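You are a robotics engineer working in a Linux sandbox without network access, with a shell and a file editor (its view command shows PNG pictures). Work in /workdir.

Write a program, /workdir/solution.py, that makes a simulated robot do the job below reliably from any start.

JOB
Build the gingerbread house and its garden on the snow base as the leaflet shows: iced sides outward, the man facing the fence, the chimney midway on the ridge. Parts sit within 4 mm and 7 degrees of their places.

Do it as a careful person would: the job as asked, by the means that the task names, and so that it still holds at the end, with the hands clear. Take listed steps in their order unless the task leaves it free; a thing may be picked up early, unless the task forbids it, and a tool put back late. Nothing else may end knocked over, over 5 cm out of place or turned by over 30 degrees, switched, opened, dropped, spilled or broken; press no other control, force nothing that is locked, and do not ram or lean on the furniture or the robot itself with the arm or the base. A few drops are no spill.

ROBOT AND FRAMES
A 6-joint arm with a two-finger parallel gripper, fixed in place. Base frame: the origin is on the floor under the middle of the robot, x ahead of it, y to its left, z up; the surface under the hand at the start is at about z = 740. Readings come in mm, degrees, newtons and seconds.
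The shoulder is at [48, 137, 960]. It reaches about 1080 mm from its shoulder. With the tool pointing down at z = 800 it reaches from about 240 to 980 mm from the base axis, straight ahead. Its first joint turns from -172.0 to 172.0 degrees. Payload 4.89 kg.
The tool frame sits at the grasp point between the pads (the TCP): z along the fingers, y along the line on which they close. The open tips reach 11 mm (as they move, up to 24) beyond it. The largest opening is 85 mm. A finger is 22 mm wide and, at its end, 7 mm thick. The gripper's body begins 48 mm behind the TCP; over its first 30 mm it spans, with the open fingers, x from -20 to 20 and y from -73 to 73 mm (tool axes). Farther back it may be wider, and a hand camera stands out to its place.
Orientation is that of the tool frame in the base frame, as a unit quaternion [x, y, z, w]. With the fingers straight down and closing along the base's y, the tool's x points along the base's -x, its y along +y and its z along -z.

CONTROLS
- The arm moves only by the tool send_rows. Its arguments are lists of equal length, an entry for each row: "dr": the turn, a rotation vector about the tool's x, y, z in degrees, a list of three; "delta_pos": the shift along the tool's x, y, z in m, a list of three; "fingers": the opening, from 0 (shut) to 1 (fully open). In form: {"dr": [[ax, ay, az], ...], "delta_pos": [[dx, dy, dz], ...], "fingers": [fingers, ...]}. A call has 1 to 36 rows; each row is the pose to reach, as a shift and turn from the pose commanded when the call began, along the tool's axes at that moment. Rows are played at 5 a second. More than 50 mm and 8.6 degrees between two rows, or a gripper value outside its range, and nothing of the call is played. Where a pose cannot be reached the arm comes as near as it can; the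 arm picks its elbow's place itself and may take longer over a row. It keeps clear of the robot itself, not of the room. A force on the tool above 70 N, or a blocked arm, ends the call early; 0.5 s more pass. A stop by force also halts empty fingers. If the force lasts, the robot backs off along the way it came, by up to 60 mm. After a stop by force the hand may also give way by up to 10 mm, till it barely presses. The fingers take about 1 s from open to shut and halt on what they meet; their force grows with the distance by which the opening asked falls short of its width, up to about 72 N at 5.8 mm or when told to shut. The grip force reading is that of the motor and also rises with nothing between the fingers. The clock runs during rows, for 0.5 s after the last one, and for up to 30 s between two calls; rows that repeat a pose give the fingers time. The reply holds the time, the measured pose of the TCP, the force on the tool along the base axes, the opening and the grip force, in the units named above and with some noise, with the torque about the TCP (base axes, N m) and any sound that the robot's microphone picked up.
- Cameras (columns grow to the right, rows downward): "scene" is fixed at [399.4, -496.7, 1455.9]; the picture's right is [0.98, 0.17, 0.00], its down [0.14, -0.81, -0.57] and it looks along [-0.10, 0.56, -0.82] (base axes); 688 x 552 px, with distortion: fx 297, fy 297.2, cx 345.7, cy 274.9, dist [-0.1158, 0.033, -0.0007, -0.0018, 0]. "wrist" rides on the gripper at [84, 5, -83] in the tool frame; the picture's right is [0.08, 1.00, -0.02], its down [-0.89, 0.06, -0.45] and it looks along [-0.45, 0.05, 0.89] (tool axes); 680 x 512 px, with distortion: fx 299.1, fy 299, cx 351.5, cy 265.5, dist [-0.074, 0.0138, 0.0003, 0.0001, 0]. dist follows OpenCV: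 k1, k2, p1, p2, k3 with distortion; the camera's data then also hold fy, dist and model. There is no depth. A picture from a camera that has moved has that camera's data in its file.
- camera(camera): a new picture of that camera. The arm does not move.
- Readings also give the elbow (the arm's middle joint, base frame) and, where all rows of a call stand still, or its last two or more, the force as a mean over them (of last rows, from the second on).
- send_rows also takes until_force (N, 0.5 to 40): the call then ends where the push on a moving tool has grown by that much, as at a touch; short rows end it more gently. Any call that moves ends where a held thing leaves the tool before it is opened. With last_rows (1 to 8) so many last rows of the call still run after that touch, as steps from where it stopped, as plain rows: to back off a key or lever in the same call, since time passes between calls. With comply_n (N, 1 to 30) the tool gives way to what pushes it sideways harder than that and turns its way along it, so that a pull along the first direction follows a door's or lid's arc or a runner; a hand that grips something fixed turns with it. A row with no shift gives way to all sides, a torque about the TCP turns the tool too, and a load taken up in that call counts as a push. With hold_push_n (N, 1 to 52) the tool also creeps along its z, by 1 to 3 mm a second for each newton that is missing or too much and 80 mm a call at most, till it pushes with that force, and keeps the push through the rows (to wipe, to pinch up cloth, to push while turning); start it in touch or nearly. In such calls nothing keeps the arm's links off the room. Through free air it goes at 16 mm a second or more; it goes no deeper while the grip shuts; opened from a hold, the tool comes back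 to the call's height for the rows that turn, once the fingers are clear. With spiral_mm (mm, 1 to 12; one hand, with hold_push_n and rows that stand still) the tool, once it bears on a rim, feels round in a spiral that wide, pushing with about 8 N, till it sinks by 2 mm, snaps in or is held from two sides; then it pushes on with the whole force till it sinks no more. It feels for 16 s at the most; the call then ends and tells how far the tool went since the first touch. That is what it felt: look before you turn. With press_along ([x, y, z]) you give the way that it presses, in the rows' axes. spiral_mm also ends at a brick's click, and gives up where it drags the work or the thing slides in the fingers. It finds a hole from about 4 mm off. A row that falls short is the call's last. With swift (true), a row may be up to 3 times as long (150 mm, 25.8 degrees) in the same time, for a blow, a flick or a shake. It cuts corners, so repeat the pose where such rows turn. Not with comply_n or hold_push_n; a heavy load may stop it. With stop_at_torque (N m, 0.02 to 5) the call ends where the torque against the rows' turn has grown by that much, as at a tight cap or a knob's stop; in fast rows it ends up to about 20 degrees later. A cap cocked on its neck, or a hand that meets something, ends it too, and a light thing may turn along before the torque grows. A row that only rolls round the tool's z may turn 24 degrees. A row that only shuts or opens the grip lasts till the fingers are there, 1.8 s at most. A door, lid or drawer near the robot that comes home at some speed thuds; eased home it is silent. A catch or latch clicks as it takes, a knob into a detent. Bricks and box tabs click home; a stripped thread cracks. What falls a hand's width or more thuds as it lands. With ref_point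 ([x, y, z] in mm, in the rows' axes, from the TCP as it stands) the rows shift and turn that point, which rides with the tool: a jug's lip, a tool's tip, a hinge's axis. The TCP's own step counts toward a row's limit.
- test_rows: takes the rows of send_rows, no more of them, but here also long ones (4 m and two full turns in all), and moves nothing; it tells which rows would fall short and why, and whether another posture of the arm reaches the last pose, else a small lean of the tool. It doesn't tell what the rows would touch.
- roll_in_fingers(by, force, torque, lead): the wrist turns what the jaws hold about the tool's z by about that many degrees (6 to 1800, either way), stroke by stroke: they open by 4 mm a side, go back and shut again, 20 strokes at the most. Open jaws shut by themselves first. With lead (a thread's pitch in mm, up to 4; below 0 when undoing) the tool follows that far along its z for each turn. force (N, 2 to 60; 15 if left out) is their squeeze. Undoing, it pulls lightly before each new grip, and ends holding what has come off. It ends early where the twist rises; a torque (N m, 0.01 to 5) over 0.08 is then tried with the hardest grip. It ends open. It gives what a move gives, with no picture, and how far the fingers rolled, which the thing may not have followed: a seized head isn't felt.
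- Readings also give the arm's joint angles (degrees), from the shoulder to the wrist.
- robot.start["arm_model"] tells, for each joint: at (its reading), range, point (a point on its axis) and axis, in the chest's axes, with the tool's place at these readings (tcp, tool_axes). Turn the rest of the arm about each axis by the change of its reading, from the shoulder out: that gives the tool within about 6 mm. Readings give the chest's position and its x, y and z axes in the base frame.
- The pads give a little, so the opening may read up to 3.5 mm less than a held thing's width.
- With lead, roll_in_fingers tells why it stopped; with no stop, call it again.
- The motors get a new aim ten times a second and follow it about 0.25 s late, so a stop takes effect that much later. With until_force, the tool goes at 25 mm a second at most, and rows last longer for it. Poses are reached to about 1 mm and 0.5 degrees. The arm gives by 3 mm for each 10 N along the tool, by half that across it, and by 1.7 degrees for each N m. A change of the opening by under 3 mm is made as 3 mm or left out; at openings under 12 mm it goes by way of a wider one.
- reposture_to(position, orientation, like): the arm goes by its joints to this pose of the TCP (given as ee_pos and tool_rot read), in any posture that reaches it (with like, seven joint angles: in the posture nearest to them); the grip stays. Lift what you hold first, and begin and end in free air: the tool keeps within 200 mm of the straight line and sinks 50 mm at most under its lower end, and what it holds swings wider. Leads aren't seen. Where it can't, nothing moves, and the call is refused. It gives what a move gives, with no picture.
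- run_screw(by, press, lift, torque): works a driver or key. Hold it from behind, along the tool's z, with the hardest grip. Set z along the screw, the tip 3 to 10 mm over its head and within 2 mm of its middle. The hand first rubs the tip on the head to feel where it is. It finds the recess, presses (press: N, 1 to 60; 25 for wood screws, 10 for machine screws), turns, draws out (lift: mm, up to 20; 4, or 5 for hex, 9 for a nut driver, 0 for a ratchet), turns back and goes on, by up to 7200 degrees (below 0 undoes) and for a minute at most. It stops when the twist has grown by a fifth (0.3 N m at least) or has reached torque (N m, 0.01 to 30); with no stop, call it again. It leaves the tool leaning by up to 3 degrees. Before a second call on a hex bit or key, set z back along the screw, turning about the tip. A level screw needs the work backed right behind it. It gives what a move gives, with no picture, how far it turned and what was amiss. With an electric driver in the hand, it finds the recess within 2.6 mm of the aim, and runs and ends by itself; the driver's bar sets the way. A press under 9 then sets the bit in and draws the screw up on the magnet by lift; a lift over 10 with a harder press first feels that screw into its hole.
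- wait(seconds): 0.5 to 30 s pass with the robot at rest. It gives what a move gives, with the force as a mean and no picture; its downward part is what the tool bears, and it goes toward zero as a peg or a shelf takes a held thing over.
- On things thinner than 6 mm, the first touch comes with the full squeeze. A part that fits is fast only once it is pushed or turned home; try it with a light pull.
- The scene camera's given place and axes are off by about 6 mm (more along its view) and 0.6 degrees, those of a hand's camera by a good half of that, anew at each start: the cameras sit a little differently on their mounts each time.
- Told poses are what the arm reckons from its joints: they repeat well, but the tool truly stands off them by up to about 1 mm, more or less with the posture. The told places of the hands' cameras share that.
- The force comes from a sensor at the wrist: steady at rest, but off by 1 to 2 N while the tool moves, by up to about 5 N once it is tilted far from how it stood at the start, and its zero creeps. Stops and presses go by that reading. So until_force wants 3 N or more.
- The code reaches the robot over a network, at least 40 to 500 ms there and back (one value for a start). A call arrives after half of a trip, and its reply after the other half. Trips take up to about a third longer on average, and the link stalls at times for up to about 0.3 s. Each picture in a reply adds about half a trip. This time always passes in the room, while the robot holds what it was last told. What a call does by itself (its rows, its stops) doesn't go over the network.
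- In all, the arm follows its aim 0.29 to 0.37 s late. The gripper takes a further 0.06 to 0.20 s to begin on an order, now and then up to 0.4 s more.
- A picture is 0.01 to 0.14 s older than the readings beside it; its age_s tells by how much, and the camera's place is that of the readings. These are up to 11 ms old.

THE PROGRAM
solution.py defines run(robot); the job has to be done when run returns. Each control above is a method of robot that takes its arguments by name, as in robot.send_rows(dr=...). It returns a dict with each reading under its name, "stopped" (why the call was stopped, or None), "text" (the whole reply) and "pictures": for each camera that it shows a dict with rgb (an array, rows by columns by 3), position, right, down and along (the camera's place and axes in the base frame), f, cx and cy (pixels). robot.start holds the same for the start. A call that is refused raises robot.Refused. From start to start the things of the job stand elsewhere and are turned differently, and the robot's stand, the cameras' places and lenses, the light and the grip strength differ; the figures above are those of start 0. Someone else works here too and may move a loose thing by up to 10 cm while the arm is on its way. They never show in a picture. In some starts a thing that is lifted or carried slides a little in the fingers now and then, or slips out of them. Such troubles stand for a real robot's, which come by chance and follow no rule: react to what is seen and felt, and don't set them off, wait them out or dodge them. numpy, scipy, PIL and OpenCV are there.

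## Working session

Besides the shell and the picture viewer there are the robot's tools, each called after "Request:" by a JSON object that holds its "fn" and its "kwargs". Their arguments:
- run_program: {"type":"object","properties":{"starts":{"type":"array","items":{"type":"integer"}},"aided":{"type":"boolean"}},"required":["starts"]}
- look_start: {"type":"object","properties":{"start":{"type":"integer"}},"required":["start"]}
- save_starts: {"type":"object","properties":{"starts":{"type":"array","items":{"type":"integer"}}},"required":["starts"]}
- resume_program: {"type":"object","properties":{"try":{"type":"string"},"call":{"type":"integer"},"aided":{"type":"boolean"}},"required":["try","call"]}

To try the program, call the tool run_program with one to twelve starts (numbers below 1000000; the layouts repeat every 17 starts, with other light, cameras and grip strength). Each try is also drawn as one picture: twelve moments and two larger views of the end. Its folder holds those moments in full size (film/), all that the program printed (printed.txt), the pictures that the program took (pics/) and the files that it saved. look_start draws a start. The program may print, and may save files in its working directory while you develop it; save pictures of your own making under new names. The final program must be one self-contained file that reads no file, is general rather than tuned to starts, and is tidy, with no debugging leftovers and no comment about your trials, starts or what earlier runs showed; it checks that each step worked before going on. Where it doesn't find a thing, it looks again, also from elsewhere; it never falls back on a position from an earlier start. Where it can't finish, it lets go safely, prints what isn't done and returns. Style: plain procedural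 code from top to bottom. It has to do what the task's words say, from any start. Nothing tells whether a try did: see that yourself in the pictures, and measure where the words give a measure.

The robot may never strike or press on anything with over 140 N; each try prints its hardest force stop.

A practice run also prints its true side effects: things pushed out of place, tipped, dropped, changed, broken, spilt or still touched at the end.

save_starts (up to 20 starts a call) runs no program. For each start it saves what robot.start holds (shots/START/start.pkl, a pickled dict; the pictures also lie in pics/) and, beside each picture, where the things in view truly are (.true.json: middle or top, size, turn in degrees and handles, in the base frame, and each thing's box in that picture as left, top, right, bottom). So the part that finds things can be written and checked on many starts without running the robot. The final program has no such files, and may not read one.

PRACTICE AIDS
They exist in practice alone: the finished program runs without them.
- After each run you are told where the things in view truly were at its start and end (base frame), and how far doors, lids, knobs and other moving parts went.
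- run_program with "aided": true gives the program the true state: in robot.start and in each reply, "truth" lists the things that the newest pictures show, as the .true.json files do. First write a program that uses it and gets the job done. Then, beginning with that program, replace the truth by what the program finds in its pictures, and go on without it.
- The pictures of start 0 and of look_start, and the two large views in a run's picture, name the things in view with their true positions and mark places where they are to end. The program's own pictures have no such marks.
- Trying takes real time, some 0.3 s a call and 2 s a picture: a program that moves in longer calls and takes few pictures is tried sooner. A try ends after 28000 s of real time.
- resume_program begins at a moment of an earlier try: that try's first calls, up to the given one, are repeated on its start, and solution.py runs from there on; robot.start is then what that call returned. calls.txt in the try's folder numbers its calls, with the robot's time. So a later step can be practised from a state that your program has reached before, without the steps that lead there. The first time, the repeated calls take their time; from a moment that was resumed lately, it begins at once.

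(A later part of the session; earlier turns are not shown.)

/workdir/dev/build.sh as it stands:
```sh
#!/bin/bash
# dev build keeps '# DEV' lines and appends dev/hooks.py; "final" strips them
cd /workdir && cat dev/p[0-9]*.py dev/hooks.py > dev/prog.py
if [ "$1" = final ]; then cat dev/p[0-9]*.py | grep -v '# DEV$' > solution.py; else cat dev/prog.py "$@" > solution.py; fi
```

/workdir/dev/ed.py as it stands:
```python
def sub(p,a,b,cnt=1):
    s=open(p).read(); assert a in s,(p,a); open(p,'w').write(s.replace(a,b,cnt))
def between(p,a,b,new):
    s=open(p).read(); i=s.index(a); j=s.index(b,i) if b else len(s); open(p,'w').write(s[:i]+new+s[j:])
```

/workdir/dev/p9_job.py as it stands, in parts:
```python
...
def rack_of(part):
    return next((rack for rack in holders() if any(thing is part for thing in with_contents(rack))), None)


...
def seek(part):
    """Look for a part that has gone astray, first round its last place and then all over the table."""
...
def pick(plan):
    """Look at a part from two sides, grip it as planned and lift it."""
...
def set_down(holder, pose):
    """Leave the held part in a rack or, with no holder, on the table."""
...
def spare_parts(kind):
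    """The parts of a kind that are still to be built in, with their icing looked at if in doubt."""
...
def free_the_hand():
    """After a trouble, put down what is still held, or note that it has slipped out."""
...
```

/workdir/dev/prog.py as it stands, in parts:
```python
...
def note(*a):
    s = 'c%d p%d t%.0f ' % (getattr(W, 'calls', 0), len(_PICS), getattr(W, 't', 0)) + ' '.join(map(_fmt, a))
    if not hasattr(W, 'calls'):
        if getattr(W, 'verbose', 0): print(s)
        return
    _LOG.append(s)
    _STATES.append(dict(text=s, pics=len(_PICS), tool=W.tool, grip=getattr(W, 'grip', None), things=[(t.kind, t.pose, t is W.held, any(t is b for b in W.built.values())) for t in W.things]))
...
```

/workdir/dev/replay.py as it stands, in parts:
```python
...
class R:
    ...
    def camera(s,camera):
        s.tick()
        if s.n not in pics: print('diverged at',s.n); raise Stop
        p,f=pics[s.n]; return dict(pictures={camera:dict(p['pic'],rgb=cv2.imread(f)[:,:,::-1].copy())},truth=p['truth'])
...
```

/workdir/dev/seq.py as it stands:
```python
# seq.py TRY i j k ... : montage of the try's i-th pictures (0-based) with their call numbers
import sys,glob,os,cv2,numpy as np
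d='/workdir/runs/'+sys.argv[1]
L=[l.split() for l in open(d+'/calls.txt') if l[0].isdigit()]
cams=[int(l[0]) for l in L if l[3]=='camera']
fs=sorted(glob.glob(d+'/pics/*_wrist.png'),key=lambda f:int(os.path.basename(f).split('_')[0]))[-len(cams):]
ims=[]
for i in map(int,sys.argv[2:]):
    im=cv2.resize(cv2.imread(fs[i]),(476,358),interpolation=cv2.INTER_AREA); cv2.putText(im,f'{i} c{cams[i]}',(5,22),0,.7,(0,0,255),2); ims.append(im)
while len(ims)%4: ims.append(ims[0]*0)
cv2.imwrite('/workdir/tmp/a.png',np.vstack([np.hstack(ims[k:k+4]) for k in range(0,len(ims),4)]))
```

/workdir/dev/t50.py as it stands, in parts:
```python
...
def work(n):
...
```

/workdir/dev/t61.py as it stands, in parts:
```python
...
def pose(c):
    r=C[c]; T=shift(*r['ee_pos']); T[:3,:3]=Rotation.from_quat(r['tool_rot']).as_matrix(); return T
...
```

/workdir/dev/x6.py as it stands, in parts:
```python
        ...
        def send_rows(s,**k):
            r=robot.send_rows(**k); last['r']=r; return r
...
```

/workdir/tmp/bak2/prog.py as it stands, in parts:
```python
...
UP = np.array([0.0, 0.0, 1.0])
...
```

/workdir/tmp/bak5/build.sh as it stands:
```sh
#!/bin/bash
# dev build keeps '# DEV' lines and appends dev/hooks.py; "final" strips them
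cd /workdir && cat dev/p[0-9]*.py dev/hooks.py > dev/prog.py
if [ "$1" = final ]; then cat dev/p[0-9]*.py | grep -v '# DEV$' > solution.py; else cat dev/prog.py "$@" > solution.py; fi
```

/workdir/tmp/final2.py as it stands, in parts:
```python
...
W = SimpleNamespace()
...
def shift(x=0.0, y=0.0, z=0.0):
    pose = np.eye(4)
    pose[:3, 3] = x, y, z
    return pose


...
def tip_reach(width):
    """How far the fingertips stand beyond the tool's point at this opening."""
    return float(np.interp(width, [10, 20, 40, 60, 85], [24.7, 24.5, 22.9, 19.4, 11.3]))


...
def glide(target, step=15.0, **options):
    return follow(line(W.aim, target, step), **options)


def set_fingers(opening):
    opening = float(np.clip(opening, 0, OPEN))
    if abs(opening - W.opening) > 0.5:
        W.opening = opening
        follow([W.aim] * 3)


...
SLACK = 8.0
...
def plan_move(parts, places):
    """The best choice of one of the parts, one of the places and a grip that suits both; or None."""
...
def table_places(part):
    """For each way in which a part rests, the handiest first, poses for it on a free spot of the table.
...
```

View /workdir/tmp/a.png

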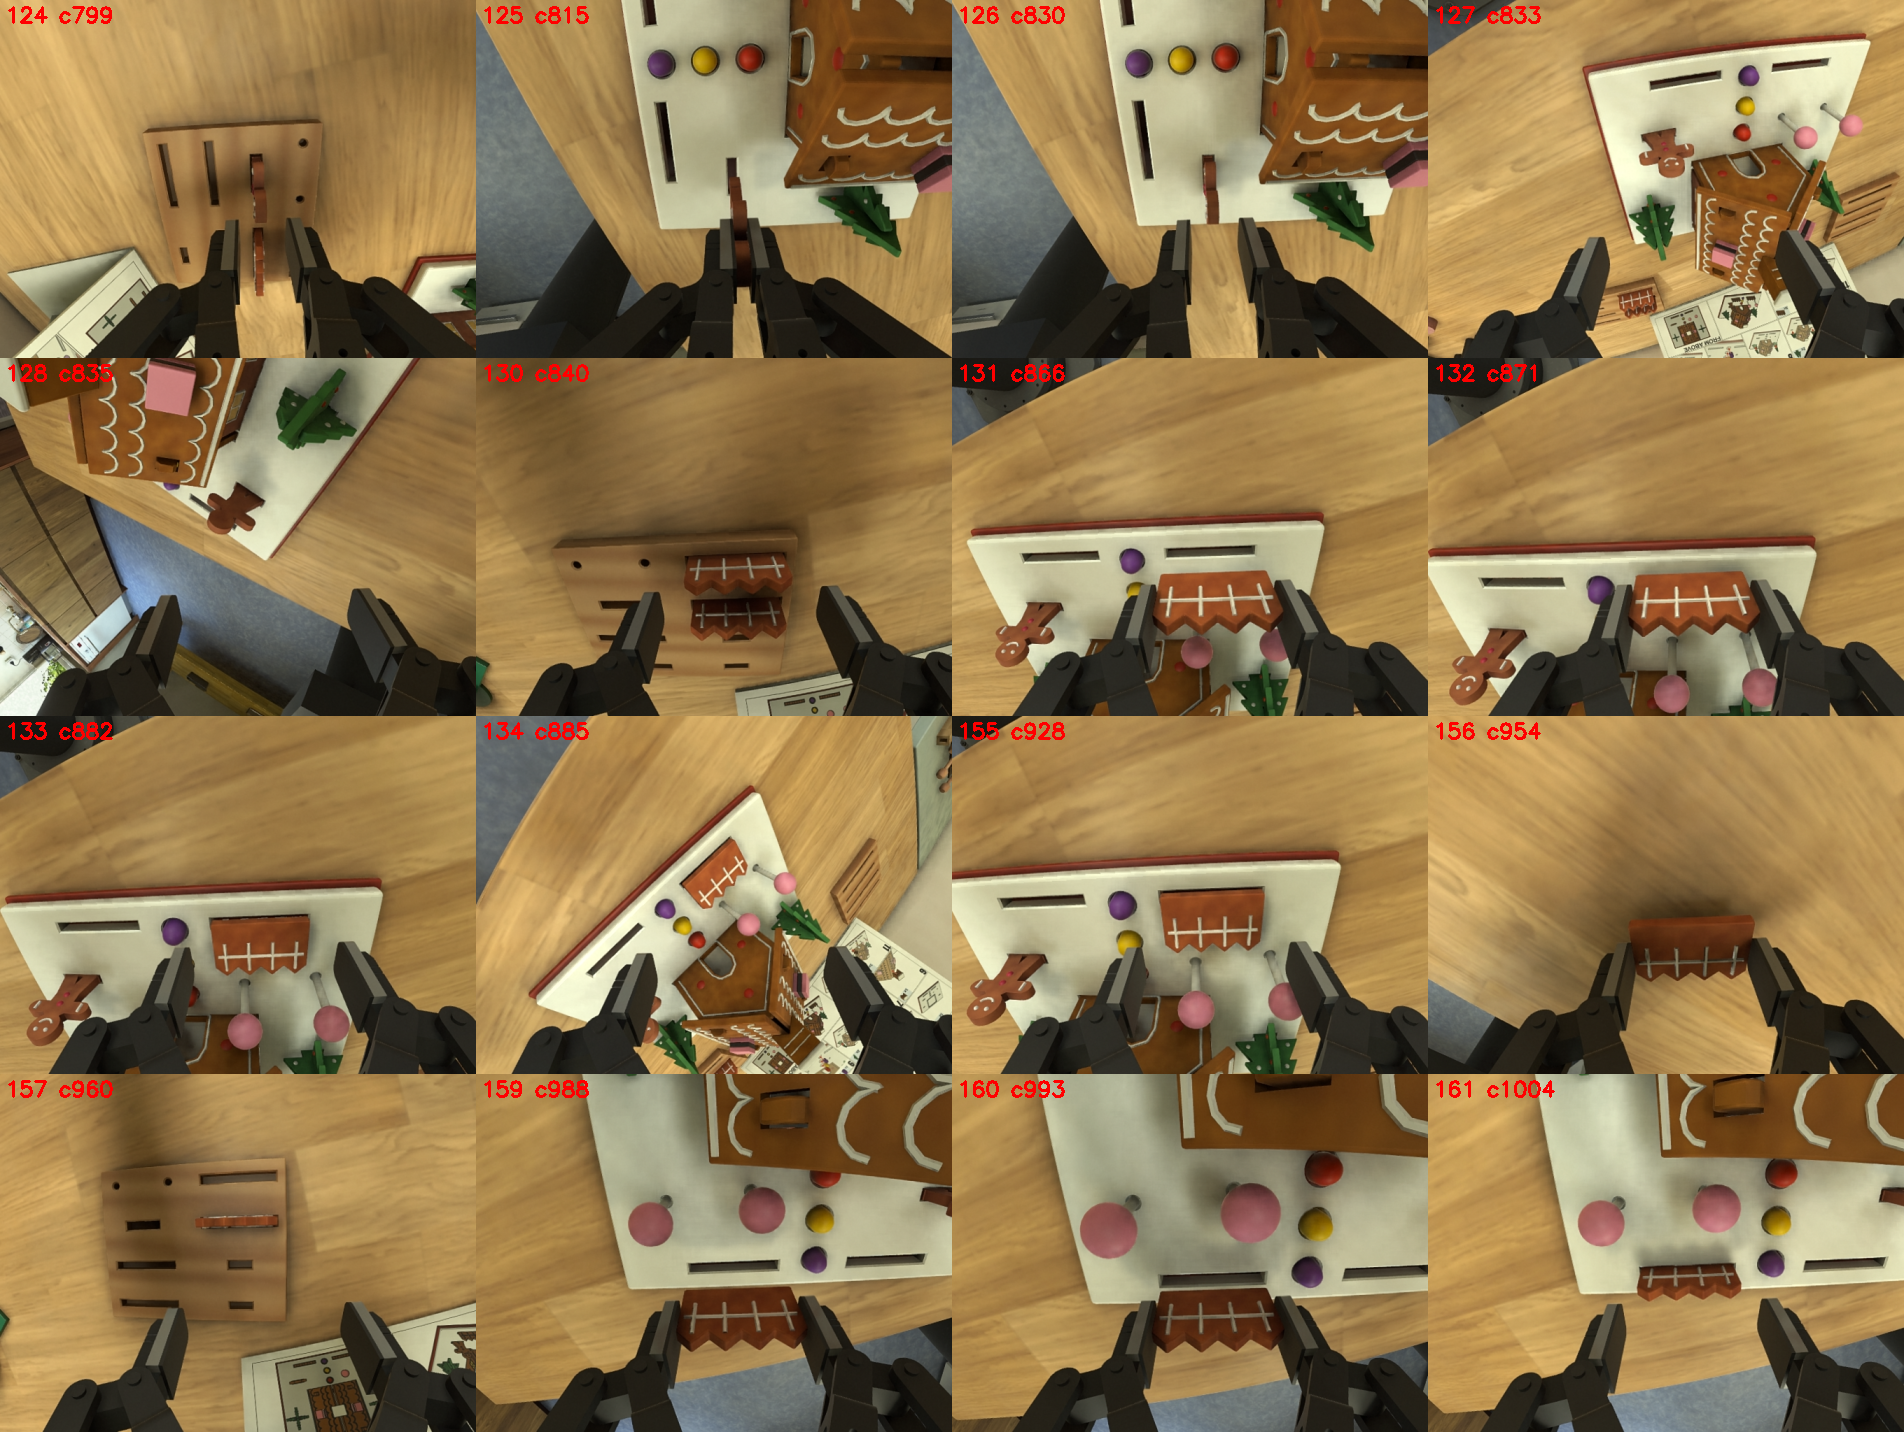

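```bash
cd /workdir; python3 dev/seq.py 049_start299 164 165 166 177 179 180 181 182; sed -n '866,883p;1014,1020p' runs/049_start299/calls.txt | tr '\n' ';'; python3 - <<'EOF'
L=[l.split() for l in open('runs/049_start299/calls.txt') if l[0].isdigit()]
runs=[];n=0
for l in L:
    if l[3]=='camera':
        if n>=5 and int(l[0])>1000: runs.append((int(l[0])-n,n))
        n=0
    else: n+=1
print(runs)
EOF
sed -n 1426,1488p solution.py; sed -n 1508,1577p solution.py
```

```text
866 1697.2 s camera;867 1698.6 s send_rows;868 1699.7 s send_rows;869 1706.2 s send_rows;870 1707.3 s send_rows;871 1707.5 s camera;872 1708.9 s send_rows;873 1710.1 s wait;874 1713.2 s send_rows;875 1714.4 s wait;876 1716.1 s send_rows;877 1718.6 s send_rows;878 1719.8 s wait;879 1722.1 s send_rows;880 1723.8 s send_rows;881 1725.3 s send_rows;882 1725.5 s camera;883 1729.0 s send_rows;1014 2036.9 s camera;1015 2038.3 s send_rows;1016 2043.2 s send_rows;1017 2046.5 s send_rows;1018 2047.6 s send_rows;1019 2048.9 s send_rows;1020 2050.6 s send_rows;[(994, 10), (1015, 68), (1115, 68), (1215, 68), (1315, 68), (1415, 68), (1515, 68), (1615, 68), (1715, 68), (1815, 68), (1915, 68)]

# How much wider than a part the fingers open at the least.
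SLACK = 8.0

# Where a flat part can be pinched by its edges: x, z, the slant of the closing line, and the width.
PEGS = [(on_slope(52.5, 8)[0] * side, on_slope(52.5, 8)[1], SLOPE * side, 13.4) for side in (-1, 1)]
PINCHES = {"window gable": [(-33, 55, 0, 44), (33, 55, 0, 44), *PEGS],
           "door gable": [(-33.75, 32, 0, 42.5), (33.75, 32, 0, 42.5), *PEGS],
           "side wall": [(x, 35, 90, 70) for x in (-30, 0, 30)],
           "fence": [(0, 29, 0, 64)],
           "man": [(0, 45.5, 0, 48.4), (0, 64, 0, 20)],
           "lower tree": [(0, 57.5, 0, 32.6), (0, 40, 0, 45)],
           "upper tree": [(0, 40, 0, 32), (0, 22.3, 0, 45)]}


def edge_grips(kind):
    """Grips for a flat part that lies on a face: the fingertips stop short of that face."""
    part = new_thing(kind, np.eye(4))
    for (x, z, slant, width), face, lean in product(PINCHES.get(kind, []), (90, 270), (30, 45, 60, 90, 120, 135)):
        frame = shift(x * W.scale, 0, z * W.scale) @ turn(y=slant) @ turn(z=face)
        corner = shift(part.shape[0].bounds[0, 2] + 1.5) @ turn(y=lean)
        tips, width = frame @ corner @ shift(11 * np.sign(90 - lean)) @ DOWN, width * W.scale
        hand = apply(tips @ shift(z=-tip_reach(width)), hand_points(round(min(OPEN, width + SLACK)))[0])
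        if distance_to(part, hand).min() > 1.5:
            yield 8 + norm(frame[:3, 3] - part.middle) / width + 2 * (lean == 30), tips, width


def face_grips(kind, spin):
    """Grips on the two faces of a part or of its knob, cap or ball; a wide, centred hold costs least."""
    handle = new_thing(kind, np.eye(4), [W.shapes[kind][kind in ("roof", "chimney")]])
    frame = shift(*handle.middle) @ turn(z=spin)
    half = abs(apply(inv(frame), edge_points(handle.shape))).max(axis=0)
    face = disc_of_shifts(norm(half), max(1.0, half.max() / 20), np.eye(3)[::2])
    face = face[distance_to(handle, apply(frame, face + (0, half[1] - 0.5, 0))) < 0.1]
    tips = disc_of_shifts(norm(half) + 8, 2.5 + half.max() / 14, np.eye(3)[::2])
    if is_round(kind):
        face = face[abs(face[:, 0]) < 0.1][3:-3]
    body = apply(inv(frame), edge_points(W.shapes[kind]))
    body = body[abs(body[:, 1]) > half[1] + 1.5]
    for lean, tip in product([*range(-90, 91, 15), *range(120, 241, 30)], tips):
        fingers = shift(*tip) @ turn(y=lean) @ DOWN
        across, _, along = ((face - tip) @ fingers[:3, :3]).T
        touched = (abs(across) < 9.5) & (along < -1) & (along > -37)
        if touched.sum() < min(3, len(face)) or along[abs(across) < 20].min() < -45:
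            continue
        beside = (body - tip) @ fingers[:3, :3]
        if ((abs(beside[:, 0]) < 13 + 9 * (beside[:, 2] < -36)) & (beside[:, 2] < 2)).any():
            continue
        patch = np.c_[across, along][touched]
        spread = norm(patch - patch.mean(axis=0)).mean() + (3 if is_round(kind) else 0.5)
        lever = half[0] + abs(face[touched, 0].mean())
        cost = 0.5 * lever / spread + (patch[:, 0].mean() / 6) ** 2 + 8 / (1 - patch[:, 1].mean())
        yield cost + abs(lean) / 40, frame @ fingers, 2 * half[1]


def righting_grips():
    """Slanting grips on a gumdrop with which the fingers clear the table both when it lies and when it stands."""
    for lean, side in product((35, 45, 55), (0, 180)):
        corner = shift(2 - 8 * W.scale, 0, 1.8 + 22 * sind(lean)) @ turn(y=lean)
        yield 6.0, turn(z=side) @ corner @ shift(11) @ DOWN, 16 * W.scale


@lru_cache(maxsize=None)
def way_out(kind, pose):
    """The direction in which a part comes out of its place."""
    return pose[:3, 2] if kind == "roof" else np.array([0.0, 0.0, 1.0])


def twins(kind, pose):
    """The poses in which a part looks as in this one; a lying round part keeps its y axis level."""
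    if is_round(kind) and abs(pose[2, 2]) > 0.9:
        return [pose @ turn(z=angle) for angle in range(0, 360, 15)]
    if is_round(kind):
        pose = pose @ turn(z=atand(pose[2, 1], pose[2, 0]))
    return [pose] if kind in (*ICED_ON_ONE_SIDE, "roof") else [pose, pose @ turn(z=180)]


def stances(kind, poses):
    """Poses at which a part may be taken or left, with costs. Far off, it may rock in its slot."""
    found = [(0.0, twin) for pose in poses for twin in twins(kind, pose)]
    for _, pose in list(found):
        outward = pose[:2, 3] - SHOULDER[:2]
        if kind in FLAT and pose[2, 2] > 0.99 and norm(outward) > 870:
            found.append((2.0, pose @ turn(x=3 * np.sign(outward @ pose[:2, 1]))))
    return found


def pose_cost(tool, width, way, things, limit=np.inf):
    """How awkward it is to grip or let go at a pose and to move the part that way."""
    if tool[2, 2] > -0.3:
        return np.inf
    coords = arm_coords(tool)
    cost = (3 * (1 + tool[2, 2]) + max(0, abs(coords[5]) - 150) / 15
            + max(0, norm(forearm_end(coords)) - 780) / 15)
    room = ROOMY
    for pose in (tool, tool @ shift(z=-45), shift(*35 * way) @ tool,
                 tool @ shift(z=-20), shift(*15 * way) @ tool):
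        if cost + max(0, 7 / room - 0.7) >= limit or not reachable(pose):
            return np.inf
        room = min(room, clearance(pose, min(OPEN, width + SLACK), things))
        if room < 1:
            return np.inf
    return cost + max(0, 7 / room - 0.7)


def best_stance(kind, choices, grip, width, things, limit=np.inf):
    """The cheapest of some stances for a grip, and its cost, if that is under the limit."""
    best = None
    for extra, pose in choices:
        cost = extra + pose_cost(pose @ grip, width, way_out(kind, pose), things, limit - extra)
        if cost < limit:
            best, limit = pose, cost
    return best, limit


def plan_move(parts, places):
    """The best choice of one of the parts, one of the places and a grip that suits both; or None."""
    kind, best, least = parts[0].kind, None, 30.0
    ends = stances(kind, places)
    for (firmness, grip, width), part in product(grips_for(kind, W.scale), parts):
        if best and firmness > (best.firmness + least) / 2:
            break
        things = without(W.things, [part])
        start, taking = best_stance(kind, stances(kind, [part.pose]), grip, width, things, least - firmness)
        if start is not None:
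            end, putting = best_stance(kind, ends, grip, width, things, least - firmness - taking)
            if end is not None:
                least = firmness + taking + putting
                best = SimpleNamespace(part=part, grip=grip, width=width, start=start, end=end,
                                       cost=least, firmness=firmness)
    return best
```

View /workdir/tmp/a.png

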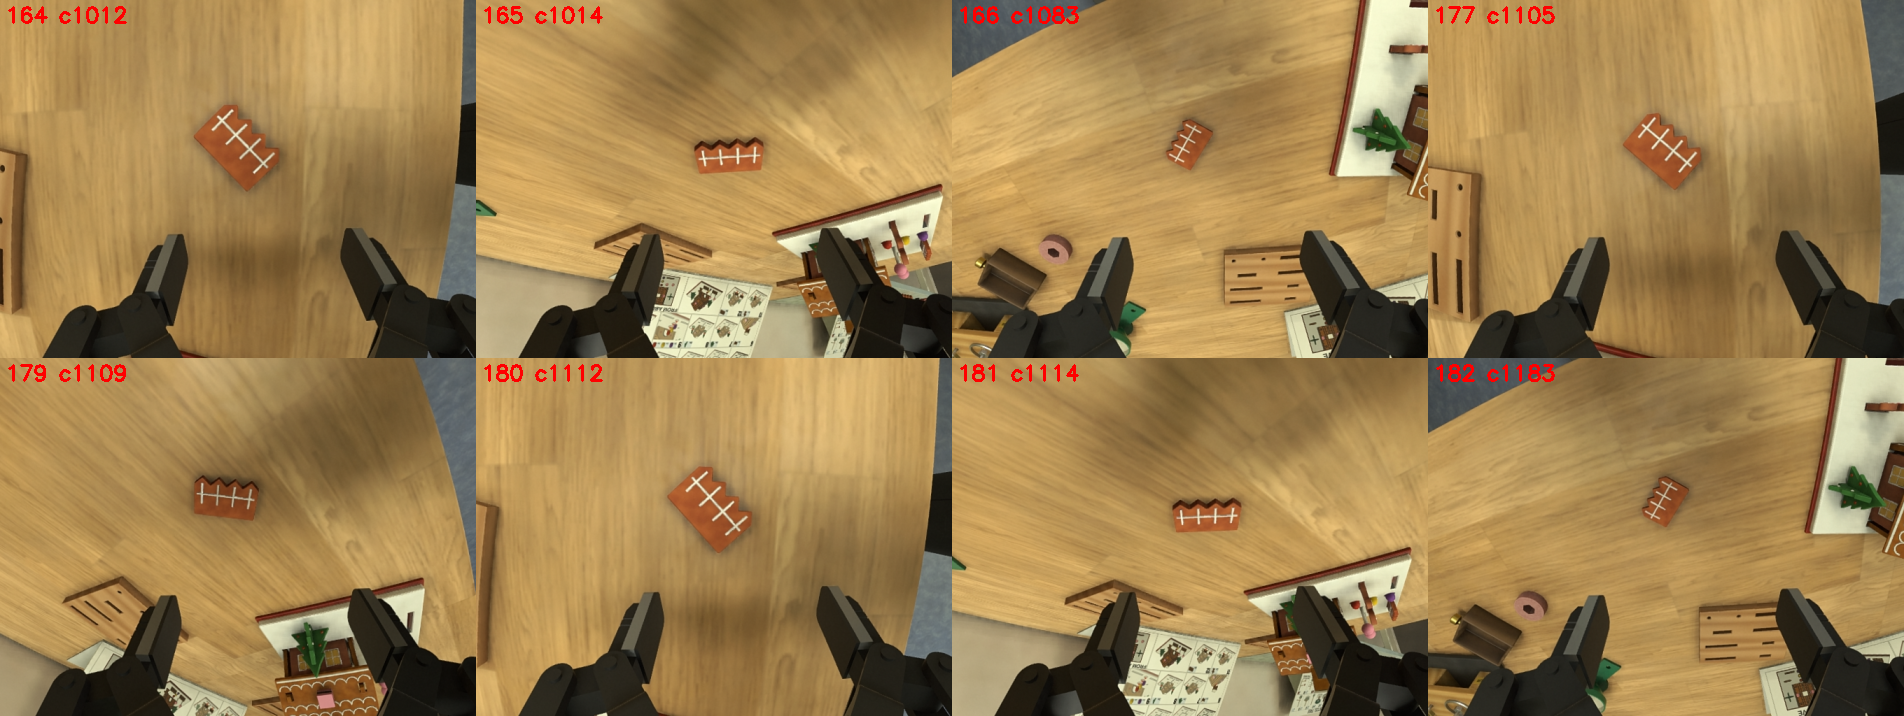

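```bash
cd /workdir; cat > solution.py <<'EOF'
import numpy as np
from scipy.spatial.transform import Rotation
def run(robot):
    R=Rotation.from_quat(robot.start['tool_rot']).as_matrix()
    def show(tag,r): print(tag,r['ee_pos'],r['grip_width'],r['finger_force'],r['wrist_force'],(r.get('stopped') or '')[:25])
    def rows(ds, opening, **k):
        return robot.send_rows(dr=[[0,0,0]]*len(ds), delta_pos=[(np.array(d)/1000).tolist() for d in ds], fingers=[opening/85.0]*len(ds), **k)
    show('start',robot.start); print(R.round(2).tolist())
    robot.camera(camera='wrist')
    width=59.9
    out=[]
    for count in range(30):
        short=min(-0.6+count*0.18,4.6)
        o=max(12,width+3,width-short+3.5)+count*0.618%1*1.5
        a=rows([(0,0,-1)]*2,o)
        b=rows([(0,0,1)]*4,width-short)
        out.append('%.1f:%.1f/%.1f/%.0f'%(width-short,b['grip_width'],b['finger_force'],b['wrist_force'][2]))
        if count in (6,16,29): robot.camera(camera='wrist')
    print(' '.join(out))
    show('up',rows([R.T@(0,0,h) for h in (5,10,20,30)],width-short))
    robot.camera(camera='wrist')
EOF
cp solution.py dev/x24.py
```

```text
(no output)
```

Request:
{"fn": "resume_program", "kwargs": {"try": "049_start299", "call": 1018}}

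```text
start 299: the program ran to its end; ended at 2142 s after 66 calls; force stops 0; side effects: none; picture: runs/050_start299/film.png
truly, at the start (base frame, mm): snow base middle [522.0, 331.0, 744.0], turned -108.0 degrees; window gable middle [847.0, 530.0, 795.0], turned 82.0 degrees; door gable middle [811.0, 535.0, 795.0], turned 82.0 degrees; side wall middle [775.0, 540.0, 773.0], turned 82.0 degrees; roof panel middle [473.0, 601.0, 746.0], turned 64.0 degrees; lower tree half middle [824.0, 70.0, 774.0], turned 75.0 degrees; upper tree half middle [801.0, -12.0, 773.0], turned -105.0 degrees; biscuit fence middle [754.0, 89.0, 760.0], turned 75.0 degrees; cake pop middle [651.0, -131.0, 743.0], turned 53.0 degrees; side wall middle [740.0, 545.0, 773.0], turned 82.0 degrees; roof panel middle [594.0, 15.0, 746.0], turned -103.0 degrees; lower tree half middle [789.0, 80.0, 774.0], turned 75.0 degrees; upper tree half middle [766.0, -2.0, 773.0], turned -105.0 degrees; biscuit fence middle [720.0, 99.0, 760.0], turned 75.0 degrees; cake pop middle [426.0, 48.0, 743.0], turned 147.0 degrees; gingerbread man middle [732.0, 7.0, 774.0], turned 75.0 degrees
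truly, at the end (base frame, mm): snow base middle [522.0, 331.0, 744.0], turned -108.0 degrees; window gable middle [615.0, 300.0, 797.0], turned 72.0 degrees; door gable middle [516.0, 333.0, 797.0], turned -108.0 degrees; side wall middle [550.0, 270.0, 774.0], turned -18.0 degrees; roof panel middle [578.0, 353.0, 835.0], turned 162.0 degrees; lower tree half middle [533.0, 219.0, 775.0], turned -109.0 degrees; biscuit fence middle [448.0, 414.0, 762.0], turned -108.0 degrees; cake pop middle [493.0, 387.0, 773.0], turned 57.0 degrees; roof panel middle [553.0, 281.0, 835.0], turned -18.0 degrees; upper tree half middle [533.0, 219.0, 792.0], turned -19.0 degrees; biscuit fence middle [482.0, -9.0, 739.0], turned -49.0 degrees; cake pop middle [505.0, 436.0, 773.0], turned -5.0 degrees; gingerbread man middle [449.0, 268.0, 776.0], turned -108.0 degrees; biscuit chimney middle [566.0, 316.0, 871.0], turned 72.0 degrees; red gumdrop middle [488.0, 343.0, 753.0], turned 103.0 degrees; yellow gumdrop middle [461.0, 352.0, 753.0], turned -32.0 degrees
start [470.3, -18.7, 764.0] 79.2 0.0 [-0.1, -0.4, -1.5] 
[[-0.65, -0.66, 0.37], [-0.57, 0.75, 0.33], [-0.5, 0.0, -0.87]]
60.5:60.4/0.1/-1 60.3:60.4/0.1/-0 60.1:60.4/0.1/-0 60.0:60.4/0.0/-1 59.8:60.4/0.0/-1 59.6:60.4/0.1/-0 59.4:59.2/0.1/-1 59.2:59.2/0.1/-1 59.1:59.2/0.1/-0 58.9:59.2/0.1/-0 58.7:59.2/0.1/-0 58.5:58.4/0.1/-1 58.3:58.4/0.1/-0 58.2:58.4/0.0/-1 58.0:58.4/0.0/-0 57.8:58.4/0.1/-0 57.6:57.2/0.3/-0 57.4:57.6/0.1/-1 57.3:57.6/0.0/-1 57.1:57.6/0.0/-0 56.9:57.6/0.0/-0 56.7:56.4/0.3/1 56.5:56.4/0.2/-0 56.4:56.8/0.7/2 56.2:56.8/0.1/0 56.0:56.0/1.0/1 55.8:56.0/0.1/0 55.6:56.0/0.8/2 55.5:56.4/0.5/1 55.3:55.2/0.1/1
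up [470.2, -19.0, 793.2] 55.2 0.1 [0.0, -0.6, -0.7]
```

```bash
cd /workdir; cp tmp/final2.py solution.py; python3 - <<'EOF'
import glob,os,cv2,numpy as np
fs=sorted(glob.glob('runs/050_start299/pics/*_wrist.png'),key=lambda f:int(os.path.basename(f).split('_')[0]))[-4:]
ims=[cv2.resize(cv2.imread(f)[200:470,140:560],None,fx=2,fy=2,interpolation=cv2.INTER_CUBIC) for f in fs]
cv2.imwrite('tmp/a.png',np.vstack([np.hstack(ims[:2]),np.hstack(ims[2:])]))
EOF
```

```text
(no output)
```

View /workdir/tmp/a.png

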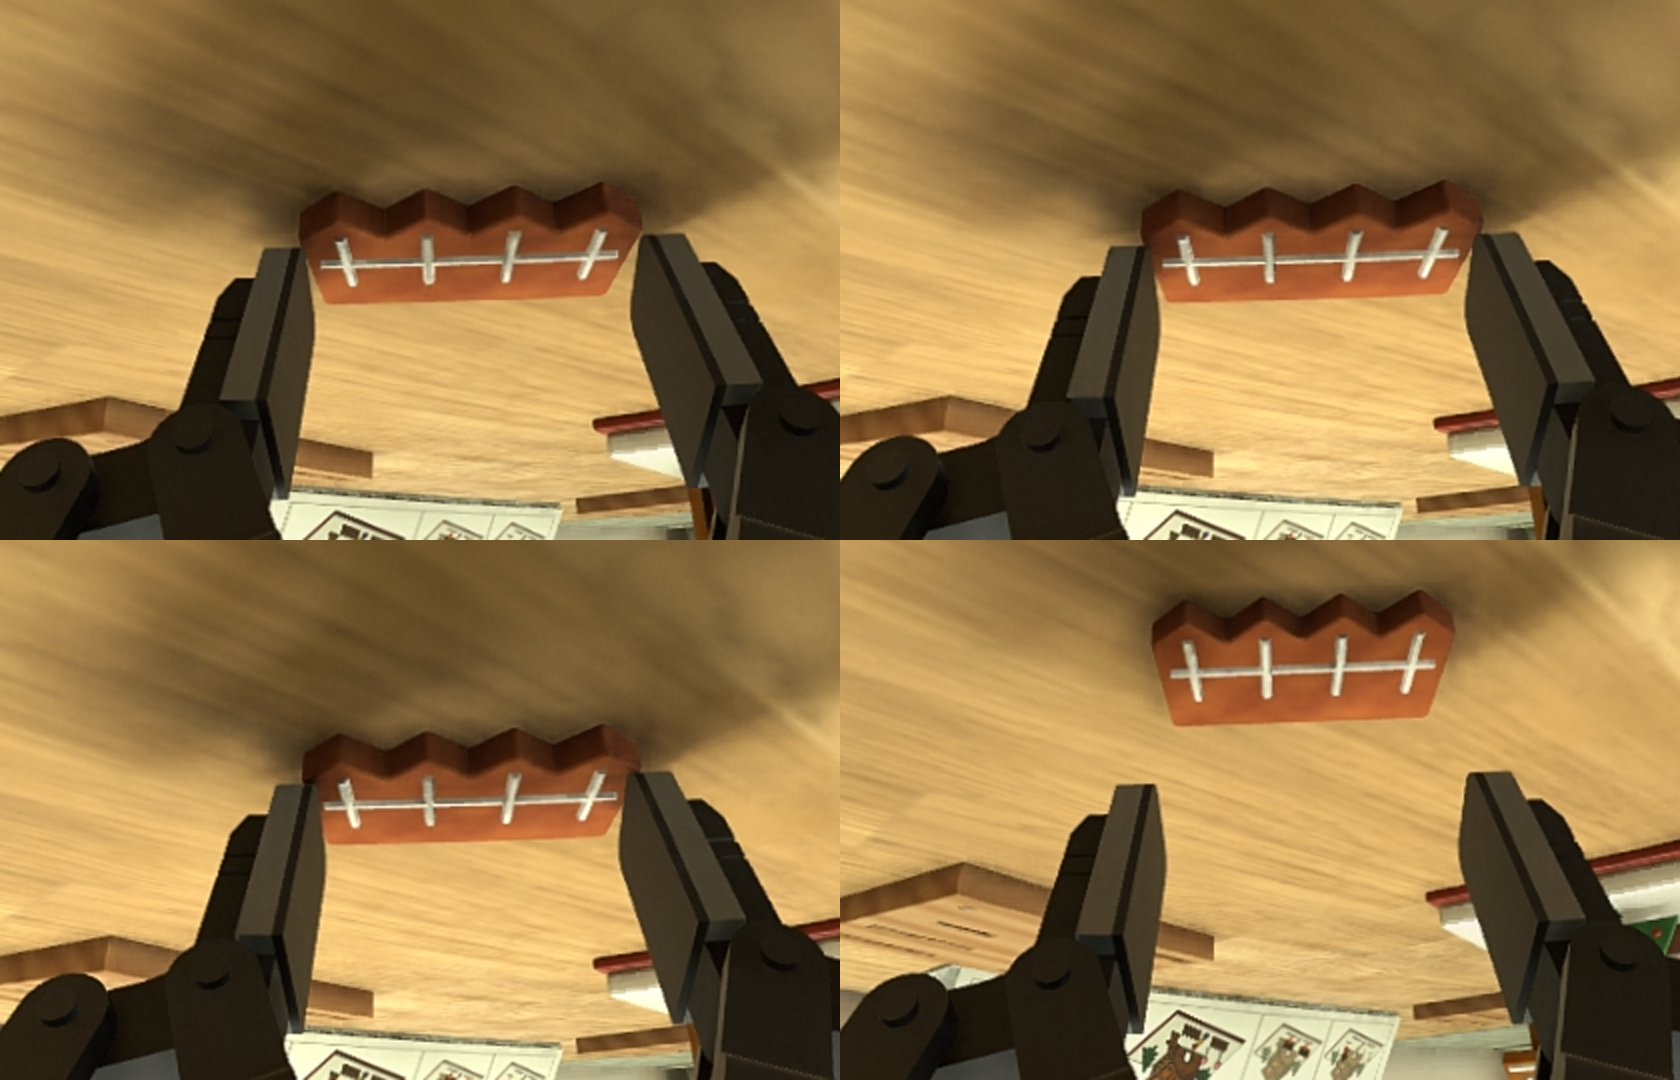

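```bash
cd /workdir; cat dev/drops.py; grep -n "def reach_for" -A12 dev/p9_job.py; grep -n "def leaflet_steps" -A22 solution.py; grep -n "def leads_on" -A52 solution.py; grep -n "def table_places" -A37 solution.py
```

```text
# forced drops
_D = SimpleNamespace(rows=None, seen=set(), step=None, rng=None, mode=0, t0=_time.time())
_follow, _pick, _do_step = follow, pick, do_step
def do_step(step):
    _D.step = step; return _do_step(step)
def pick(plan):
    _D.rows = None; _pick(plan)
    if _D.step is not None and _D.step not in _D.seen:
        _D.seen.add(_D.step)
        if _D.step in _D.steps: _D.rows = int(_D.rng.uniform(0, 1) * 16)
def follow(poses, **options):
    if _D.rows is not None and W.held and not options and len(poses) > 6:
        n = min(_D.rows, len(poses) - 5); _D.rows = None; some = poses[:n + 3]; rows = [inv(W.aim) @ p for p in some]; o = W.opening
        take_reading(W.robot.send_rows(dr=[rotvec(r).tolist() for r in rows], delta_pos=[(r[:3, 3] / 1000).tolist() for r in rows], fingers=[o / 85] * n + [min(85, max(12.5, o + 6)) / 85] * 3))
        track_aim(some[-1]); _follow([W.aim] * 3); note("DROP", W.held.kind, n, len(poses), W.tool[2, 3] - W.table); return False
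    return _follow(poses, **options)
def find_all(kinds, pictures, _f=find_all):
    return _f(kinds, pictures) if len(kinds) > 1 or _D.__dict__.setdefault('far%s' % _D.step, W.calls) == W.calls else False
def build(_b=build):
    _D.rng = np.random.default_rng(int(abs(W.base.pose[0, 3]) * 100)); _D.steps = _D.rng.choice(19, 4, replace=False); _b()
242:def reach_for(part, grasp, width):
243-    """Bring the open fingers round a part; beside a lying biscuit they feel for the ground. True if they got there."""
244-    if not (part.kind in FLAT and width > 10 and abs(part.pose[2, 1]) > 0.99):
245-        return glide(grasp, until_force=6)
246-    if not glide(shift(z=2) @ grasp, until_force=6):
247-        return False
248-    glide(shift(z=-4) @ grasp, 0.5, until_force=3)
249-    note("ground", (W.tool - grasp)[2, 3], W.force)  # DEV
250-    return glide(shift(z=1 + tip_reach(width) - tip_reach(W.width)) @ W.aim)
251-
252-
253-def pick(plan):
254-    """Look at a part from two sides, grip it as planned and lift it."""
1664:def leaflet_steps():
1665-    """The parts in the leaflet's order, each with its place in the base's own frame."""
1666-    def at(x, y, yaw=0, z=0.0):
1667-        return shift(x * W.scale, y * W.scale, (BASE_FLOOR + z) * W.scale) @ turn(z=yaw)
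1668-
1669-    roof_x, roof_z = on_slope(42.5, 0)
1670-    return [("window gable", at(0, HOUSE_Y + 55, 180)),
1671-            *[("side wall", at(51.5 * side, HOUSE_Y, 90 * side)) for side in (-1, 1)],
1672-            ("door gable", at(0, HOUSE_Y - 55)),
1673-            *[("roof", at(roof_x * side, HOUSE_Y, 90 * side, roof_z) @ turn(x=SLOPE)) for side in (-1, 1)],
1674-            ("chimney", at(0, HOUSE_Y, 0, APEX + 7 / cosd(SLOPE) - 11.4)),
1675-            *[("lower tree", at(108 * side, HOUSE_Y)) for side in (-1, 1)],
1676-            *[("upper tree", at(108 * side, HOUSE_Y, 90, 17.5)) for side in (-1, 1)],
1677-            *[(colour + " gumdrop", at(*hole)) for colour, hole in GUMDROP_HOLES.items()],
1678-            *[("pop", at(*hole)) for hole in POP_HOLES],
1679-            ("man", at(88, -52)),
1680-            *[("fence", at(58 * side, -102)) for side in (-1, 1)]]
1681-
1682-
1683-# ---------------------------------------------------------------- finding things again
1684-
1685-CLEARLY_SEEN, BARELY_SEEN = 0.25, 0.16
1686-
2249:def leads_on(part, pose, goal):
2250-    """Whether a part that was left at a pose could be taken from there to its goal."""
2251-    now, part.pose = part.pose, pose
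2252-    plan = plan_move([part], [goal])
2253-    part.pose = now
2254-    return plan is not None
2255-
2256-
2257-def park(part, goal):
2258-    """Move a part to where it can be gripped better, at best for its goal. False if it can't be gripped."""
2259-    for choosy, (holder, places) in product((True, False), list(parking_places(part))):
2260-        plan = None if holder and rack_of(part) else plan_move([part], places)
2261-        while plan and choosy and not leads_on(part, plan.end, goal):
2262-            tried = min(places, key=lambda place: min(sum(gap(twin, plan.end)) for twin in twins(part.kind, place)))
2263-            places = without(places, [tried])
2264-            plan = places and plan_move([part], places)
2265-        if plan:
2266-            pick(plan)
2267-            set_down(holder, plan.end)
2268-            return True
2269-    return False
2270-
2271-
2272-def drag(part):
2273-    """Slide a part that can't be gripped into the open, with the fingertips pressed on it. False if it is stuck."""
2274-    plan = None if rack_of(part) else plan_drag(part)
2275-    if plan:
2276-        tool, move = plan
2277-        set_fingers(0)
2278-        travel(tool @ shift(z=-50))
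2279-        glide(tool @ shift(z=8), 3, until_force=3.5)
2280-        follow(line(W.aim, move @ W.aim, 6), hold_push_n=4, press_along=(-W.aim[2, :3]).tolist())
2281-        glide(W.aim @ shift(z=-50))
2282-        carry([part], move)
2283-        give_up_on(part)
2284-    return plan is not None
2285-
2286-
2287-def clear_the_way():
2288-    """Move aside a loose part that the steps before its own would box in. True if there is none."""
2289-    for index, (kind, on_base) in enumerate(W.steps):
2290-        earlier = [new_thing(other, W.base.pose @ place) for other, place in W.steps[:index]]
2291-        for part in W.things:
2292-            if part.kind == kind and distance_to(W.base, [middle_of(part)])[0] < 90 and not rack_of(part):
2293-                things, choices = without(W.things, [part]) + earlier, stances(kind, [part.pose])
2294-                if all(best_stance(kind, choices, grip, width, things, 10 - firmness)[0] is None
2295-                       for firmness, grip, width in grips_for(kind, W.scale)) and park(part, W.base.pose @ on_base):
2296-                    return False
2297-    return True
2298-
2299-
2300-def spare_parts(kind):
2301-    """The parts of a kind that are still to be built in, with their icing looked at if in doubt."""
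1590:def table_places(part):
1591-    """For each way in which a part rests, the handiest first, poses for it on a free spot of the table.
1592-
1593-    Last come slanting poses, from which a flat part sinks onto its bare face.
1594-    """
1595-    def merit(spot):
1596-        ring = np.c_[np.r_[arc(30, *spot), arc(70, *spot)], np.full(40, W.table + 5)]
1597-        room = min(distance_to(thing, [(*spot, W.table + 5)])[0] for thing in without(W.things, [part]))
1598-        return min(room, 130) - 100 * W.clutter[cells_of(ring)].any() - abs(norm(spot - SHOULDER[:2]) - 570) / 8
1599-
1600-    spots = [a + (b - a) * part_way for a, b, part_way in product(W.spots, W.spots, (0.2, 0.4))]
1601-    spot = max(sorted(spots, key=merit)[-30:], key=lambda spot: merit(spot) - 600 * blemish(spot))
1602-    frame = shift(*spot) @ turn(z=bearing(spot))
1603-    for rest in resting_poses(part.kind):
1604-        centred = shift(*-apply(rest, part.middle)[:2]) @ rest
1605-        if rest[2, 2] > -0.9:
1606-            yield [frame @ turn(z=yaw) @ centred for yaw in (range(0, 360, 45) if rest[2, 2] > 0.9 else (-40, 40))]
1607-    if part.kind in FLAT:
1608-        yield [frame @ on_table(part.kind, turn(z=yaw) @ turn(x=-45) @ turn(y=roll) @ shift(*-part.middle))
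1609-               for yaw, roll in product((0, 90, 180, 270), range(0, 360, 45))]
1610-
1611-
1612-def parking_places(part):
1613-    """Where a part can be left: its rack, if any, with poses in it; then None with poses on the table."""
1614-    others = without(W.things, [part])
1615-    ways = [[np.eye(4)]]
1616-    if part.kind == "side wall":
1617-        ways.append([shift(z=47 * W.scale) @ turn(y=angle) @ shift(*-part.middle) for angle in (-90, 90)])
1618-    for rack, poses in product(without(holders(), [W.base]), ways):
1619-        slots = [slot.pose for slot in group_at(rack.kind, rack.pose)[1:] if part.kind.endswith(slot.kind)
1620-                 and all(distance_to(thing, [middle_of(slot)])[0] > 12 for thing in without(others, [rack]))]
1621-        if slots:
1622-            yield rack, [slot @ turn(z=yaw) @ pose for slot, yaw, pose in product(slots, (0, 180), poses)]
1623-    for places in table_places(part):
1624-        yield None, places
1625-
1626-
1627-def ways_into_the_open(part):
```

```bash
cd /workdir/dev; python3 - <<'EOF'
from ed import *
sub('p9_job.py','''    glide(shift(z=-4) @ grasp, 0.5, until_force=3)
    note("ground", (W.tool - grasp)[2, 3], W.force)  # DEV
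    return glide(shift(z=1 + tip_reach(width) - tip_reach(W.width)) @ W.aim)
''','''    set_fingers(width + SLACK)
    sinking = (tip_reach(W.opening) - tip_reach(width)) * grasp[2, 2]
    glide(shift(z=-5 - sinking) @ grasp, 0.5, until_force=3)
    note("ground", (W.tool - grasp)[2, 3], (W.aim - grasp)[2, 3], sinking, W.force)  # DEV
    return glide(shift(z=1 + sinking) @ W.aim)
''')
sub('p9_job.py','''    """Bring the open fingers round a part; beside a lying biscuit they feel for the ground. True if they got there."""''','''    """Bring the open fingers round a part. True if they got there.

    Beside a lying biscuit they feel for the ground, and rise by as much as their tips will sink in closing.
    """''')
EOF
cat > x25.py <<'EOF'
# lay some flat parts on the table before their step
def lay_flat(step):
    part = spare_parts(W.steps[step][0])[0]
    if not rack_of(part): return True
    plan = plan_move([part], list(table_places(part))[-1])
    note("DROP lay", part.kind, plan is not None)
    if plan: pick(plan); set_down(None, plan.end)
    return True
def short(work, *details):
    for _ in range(5):
        try:
            free_the_hand()
            while W.astray:
                seek(W.astray[0]); del W.astray[0]
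            if work(*details): return True
        except (Trouble, ValueError, W.robot.Refused) as trouble:
            note("TROUBLE", trouble)
    return False
def build():
    rng = np.random.default_rng(int(abs(W.base.pose[0, 3]) * 100))
    chosen = [18, 16, rng.choice([0, 2, 3]), rng.choice([8, 10])]
    for step in (0, 1, 2, 3, 7, 8, 9, 10, 14, 15, 16, 17, 18):
        if step in chosen: short(lay_flat, step)
        if not short(do_step, step): note("TROUBLE GIVEN UP", W.steps[step][0]); print('given up', W.steps[step][0]); W.astray = []
    W.steps = []
EOF
cd ..; grep -n "def set_down" -A14 solution.py; dev/build.sh dev/x25.py; python3 -c "import ast;ast.parse(open('solution.py').read())"
```

```text
2158:def set_down(holder, pose):
2159-    """Leave the held part in a rack or, with no holder, on the table."""
2160-    if holder:
2161-        return set_in(holder, pose)
2162-    part = W.held
2163-    travel(over(pose, HOVER))
2164-    check_grip(take_picture())
2165-    glide(over(pose, HOVER))
2166-    touch_down(pose, 3.5)
2167-    W.grip = inv(pose) @ W.tool
2168-    let_go()
2169-    if part.kind in FLAT and 0.3 < abs(pose[2, 1]) < 0.9:
2170-        give_up_on(part)
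2171-
2172-
```

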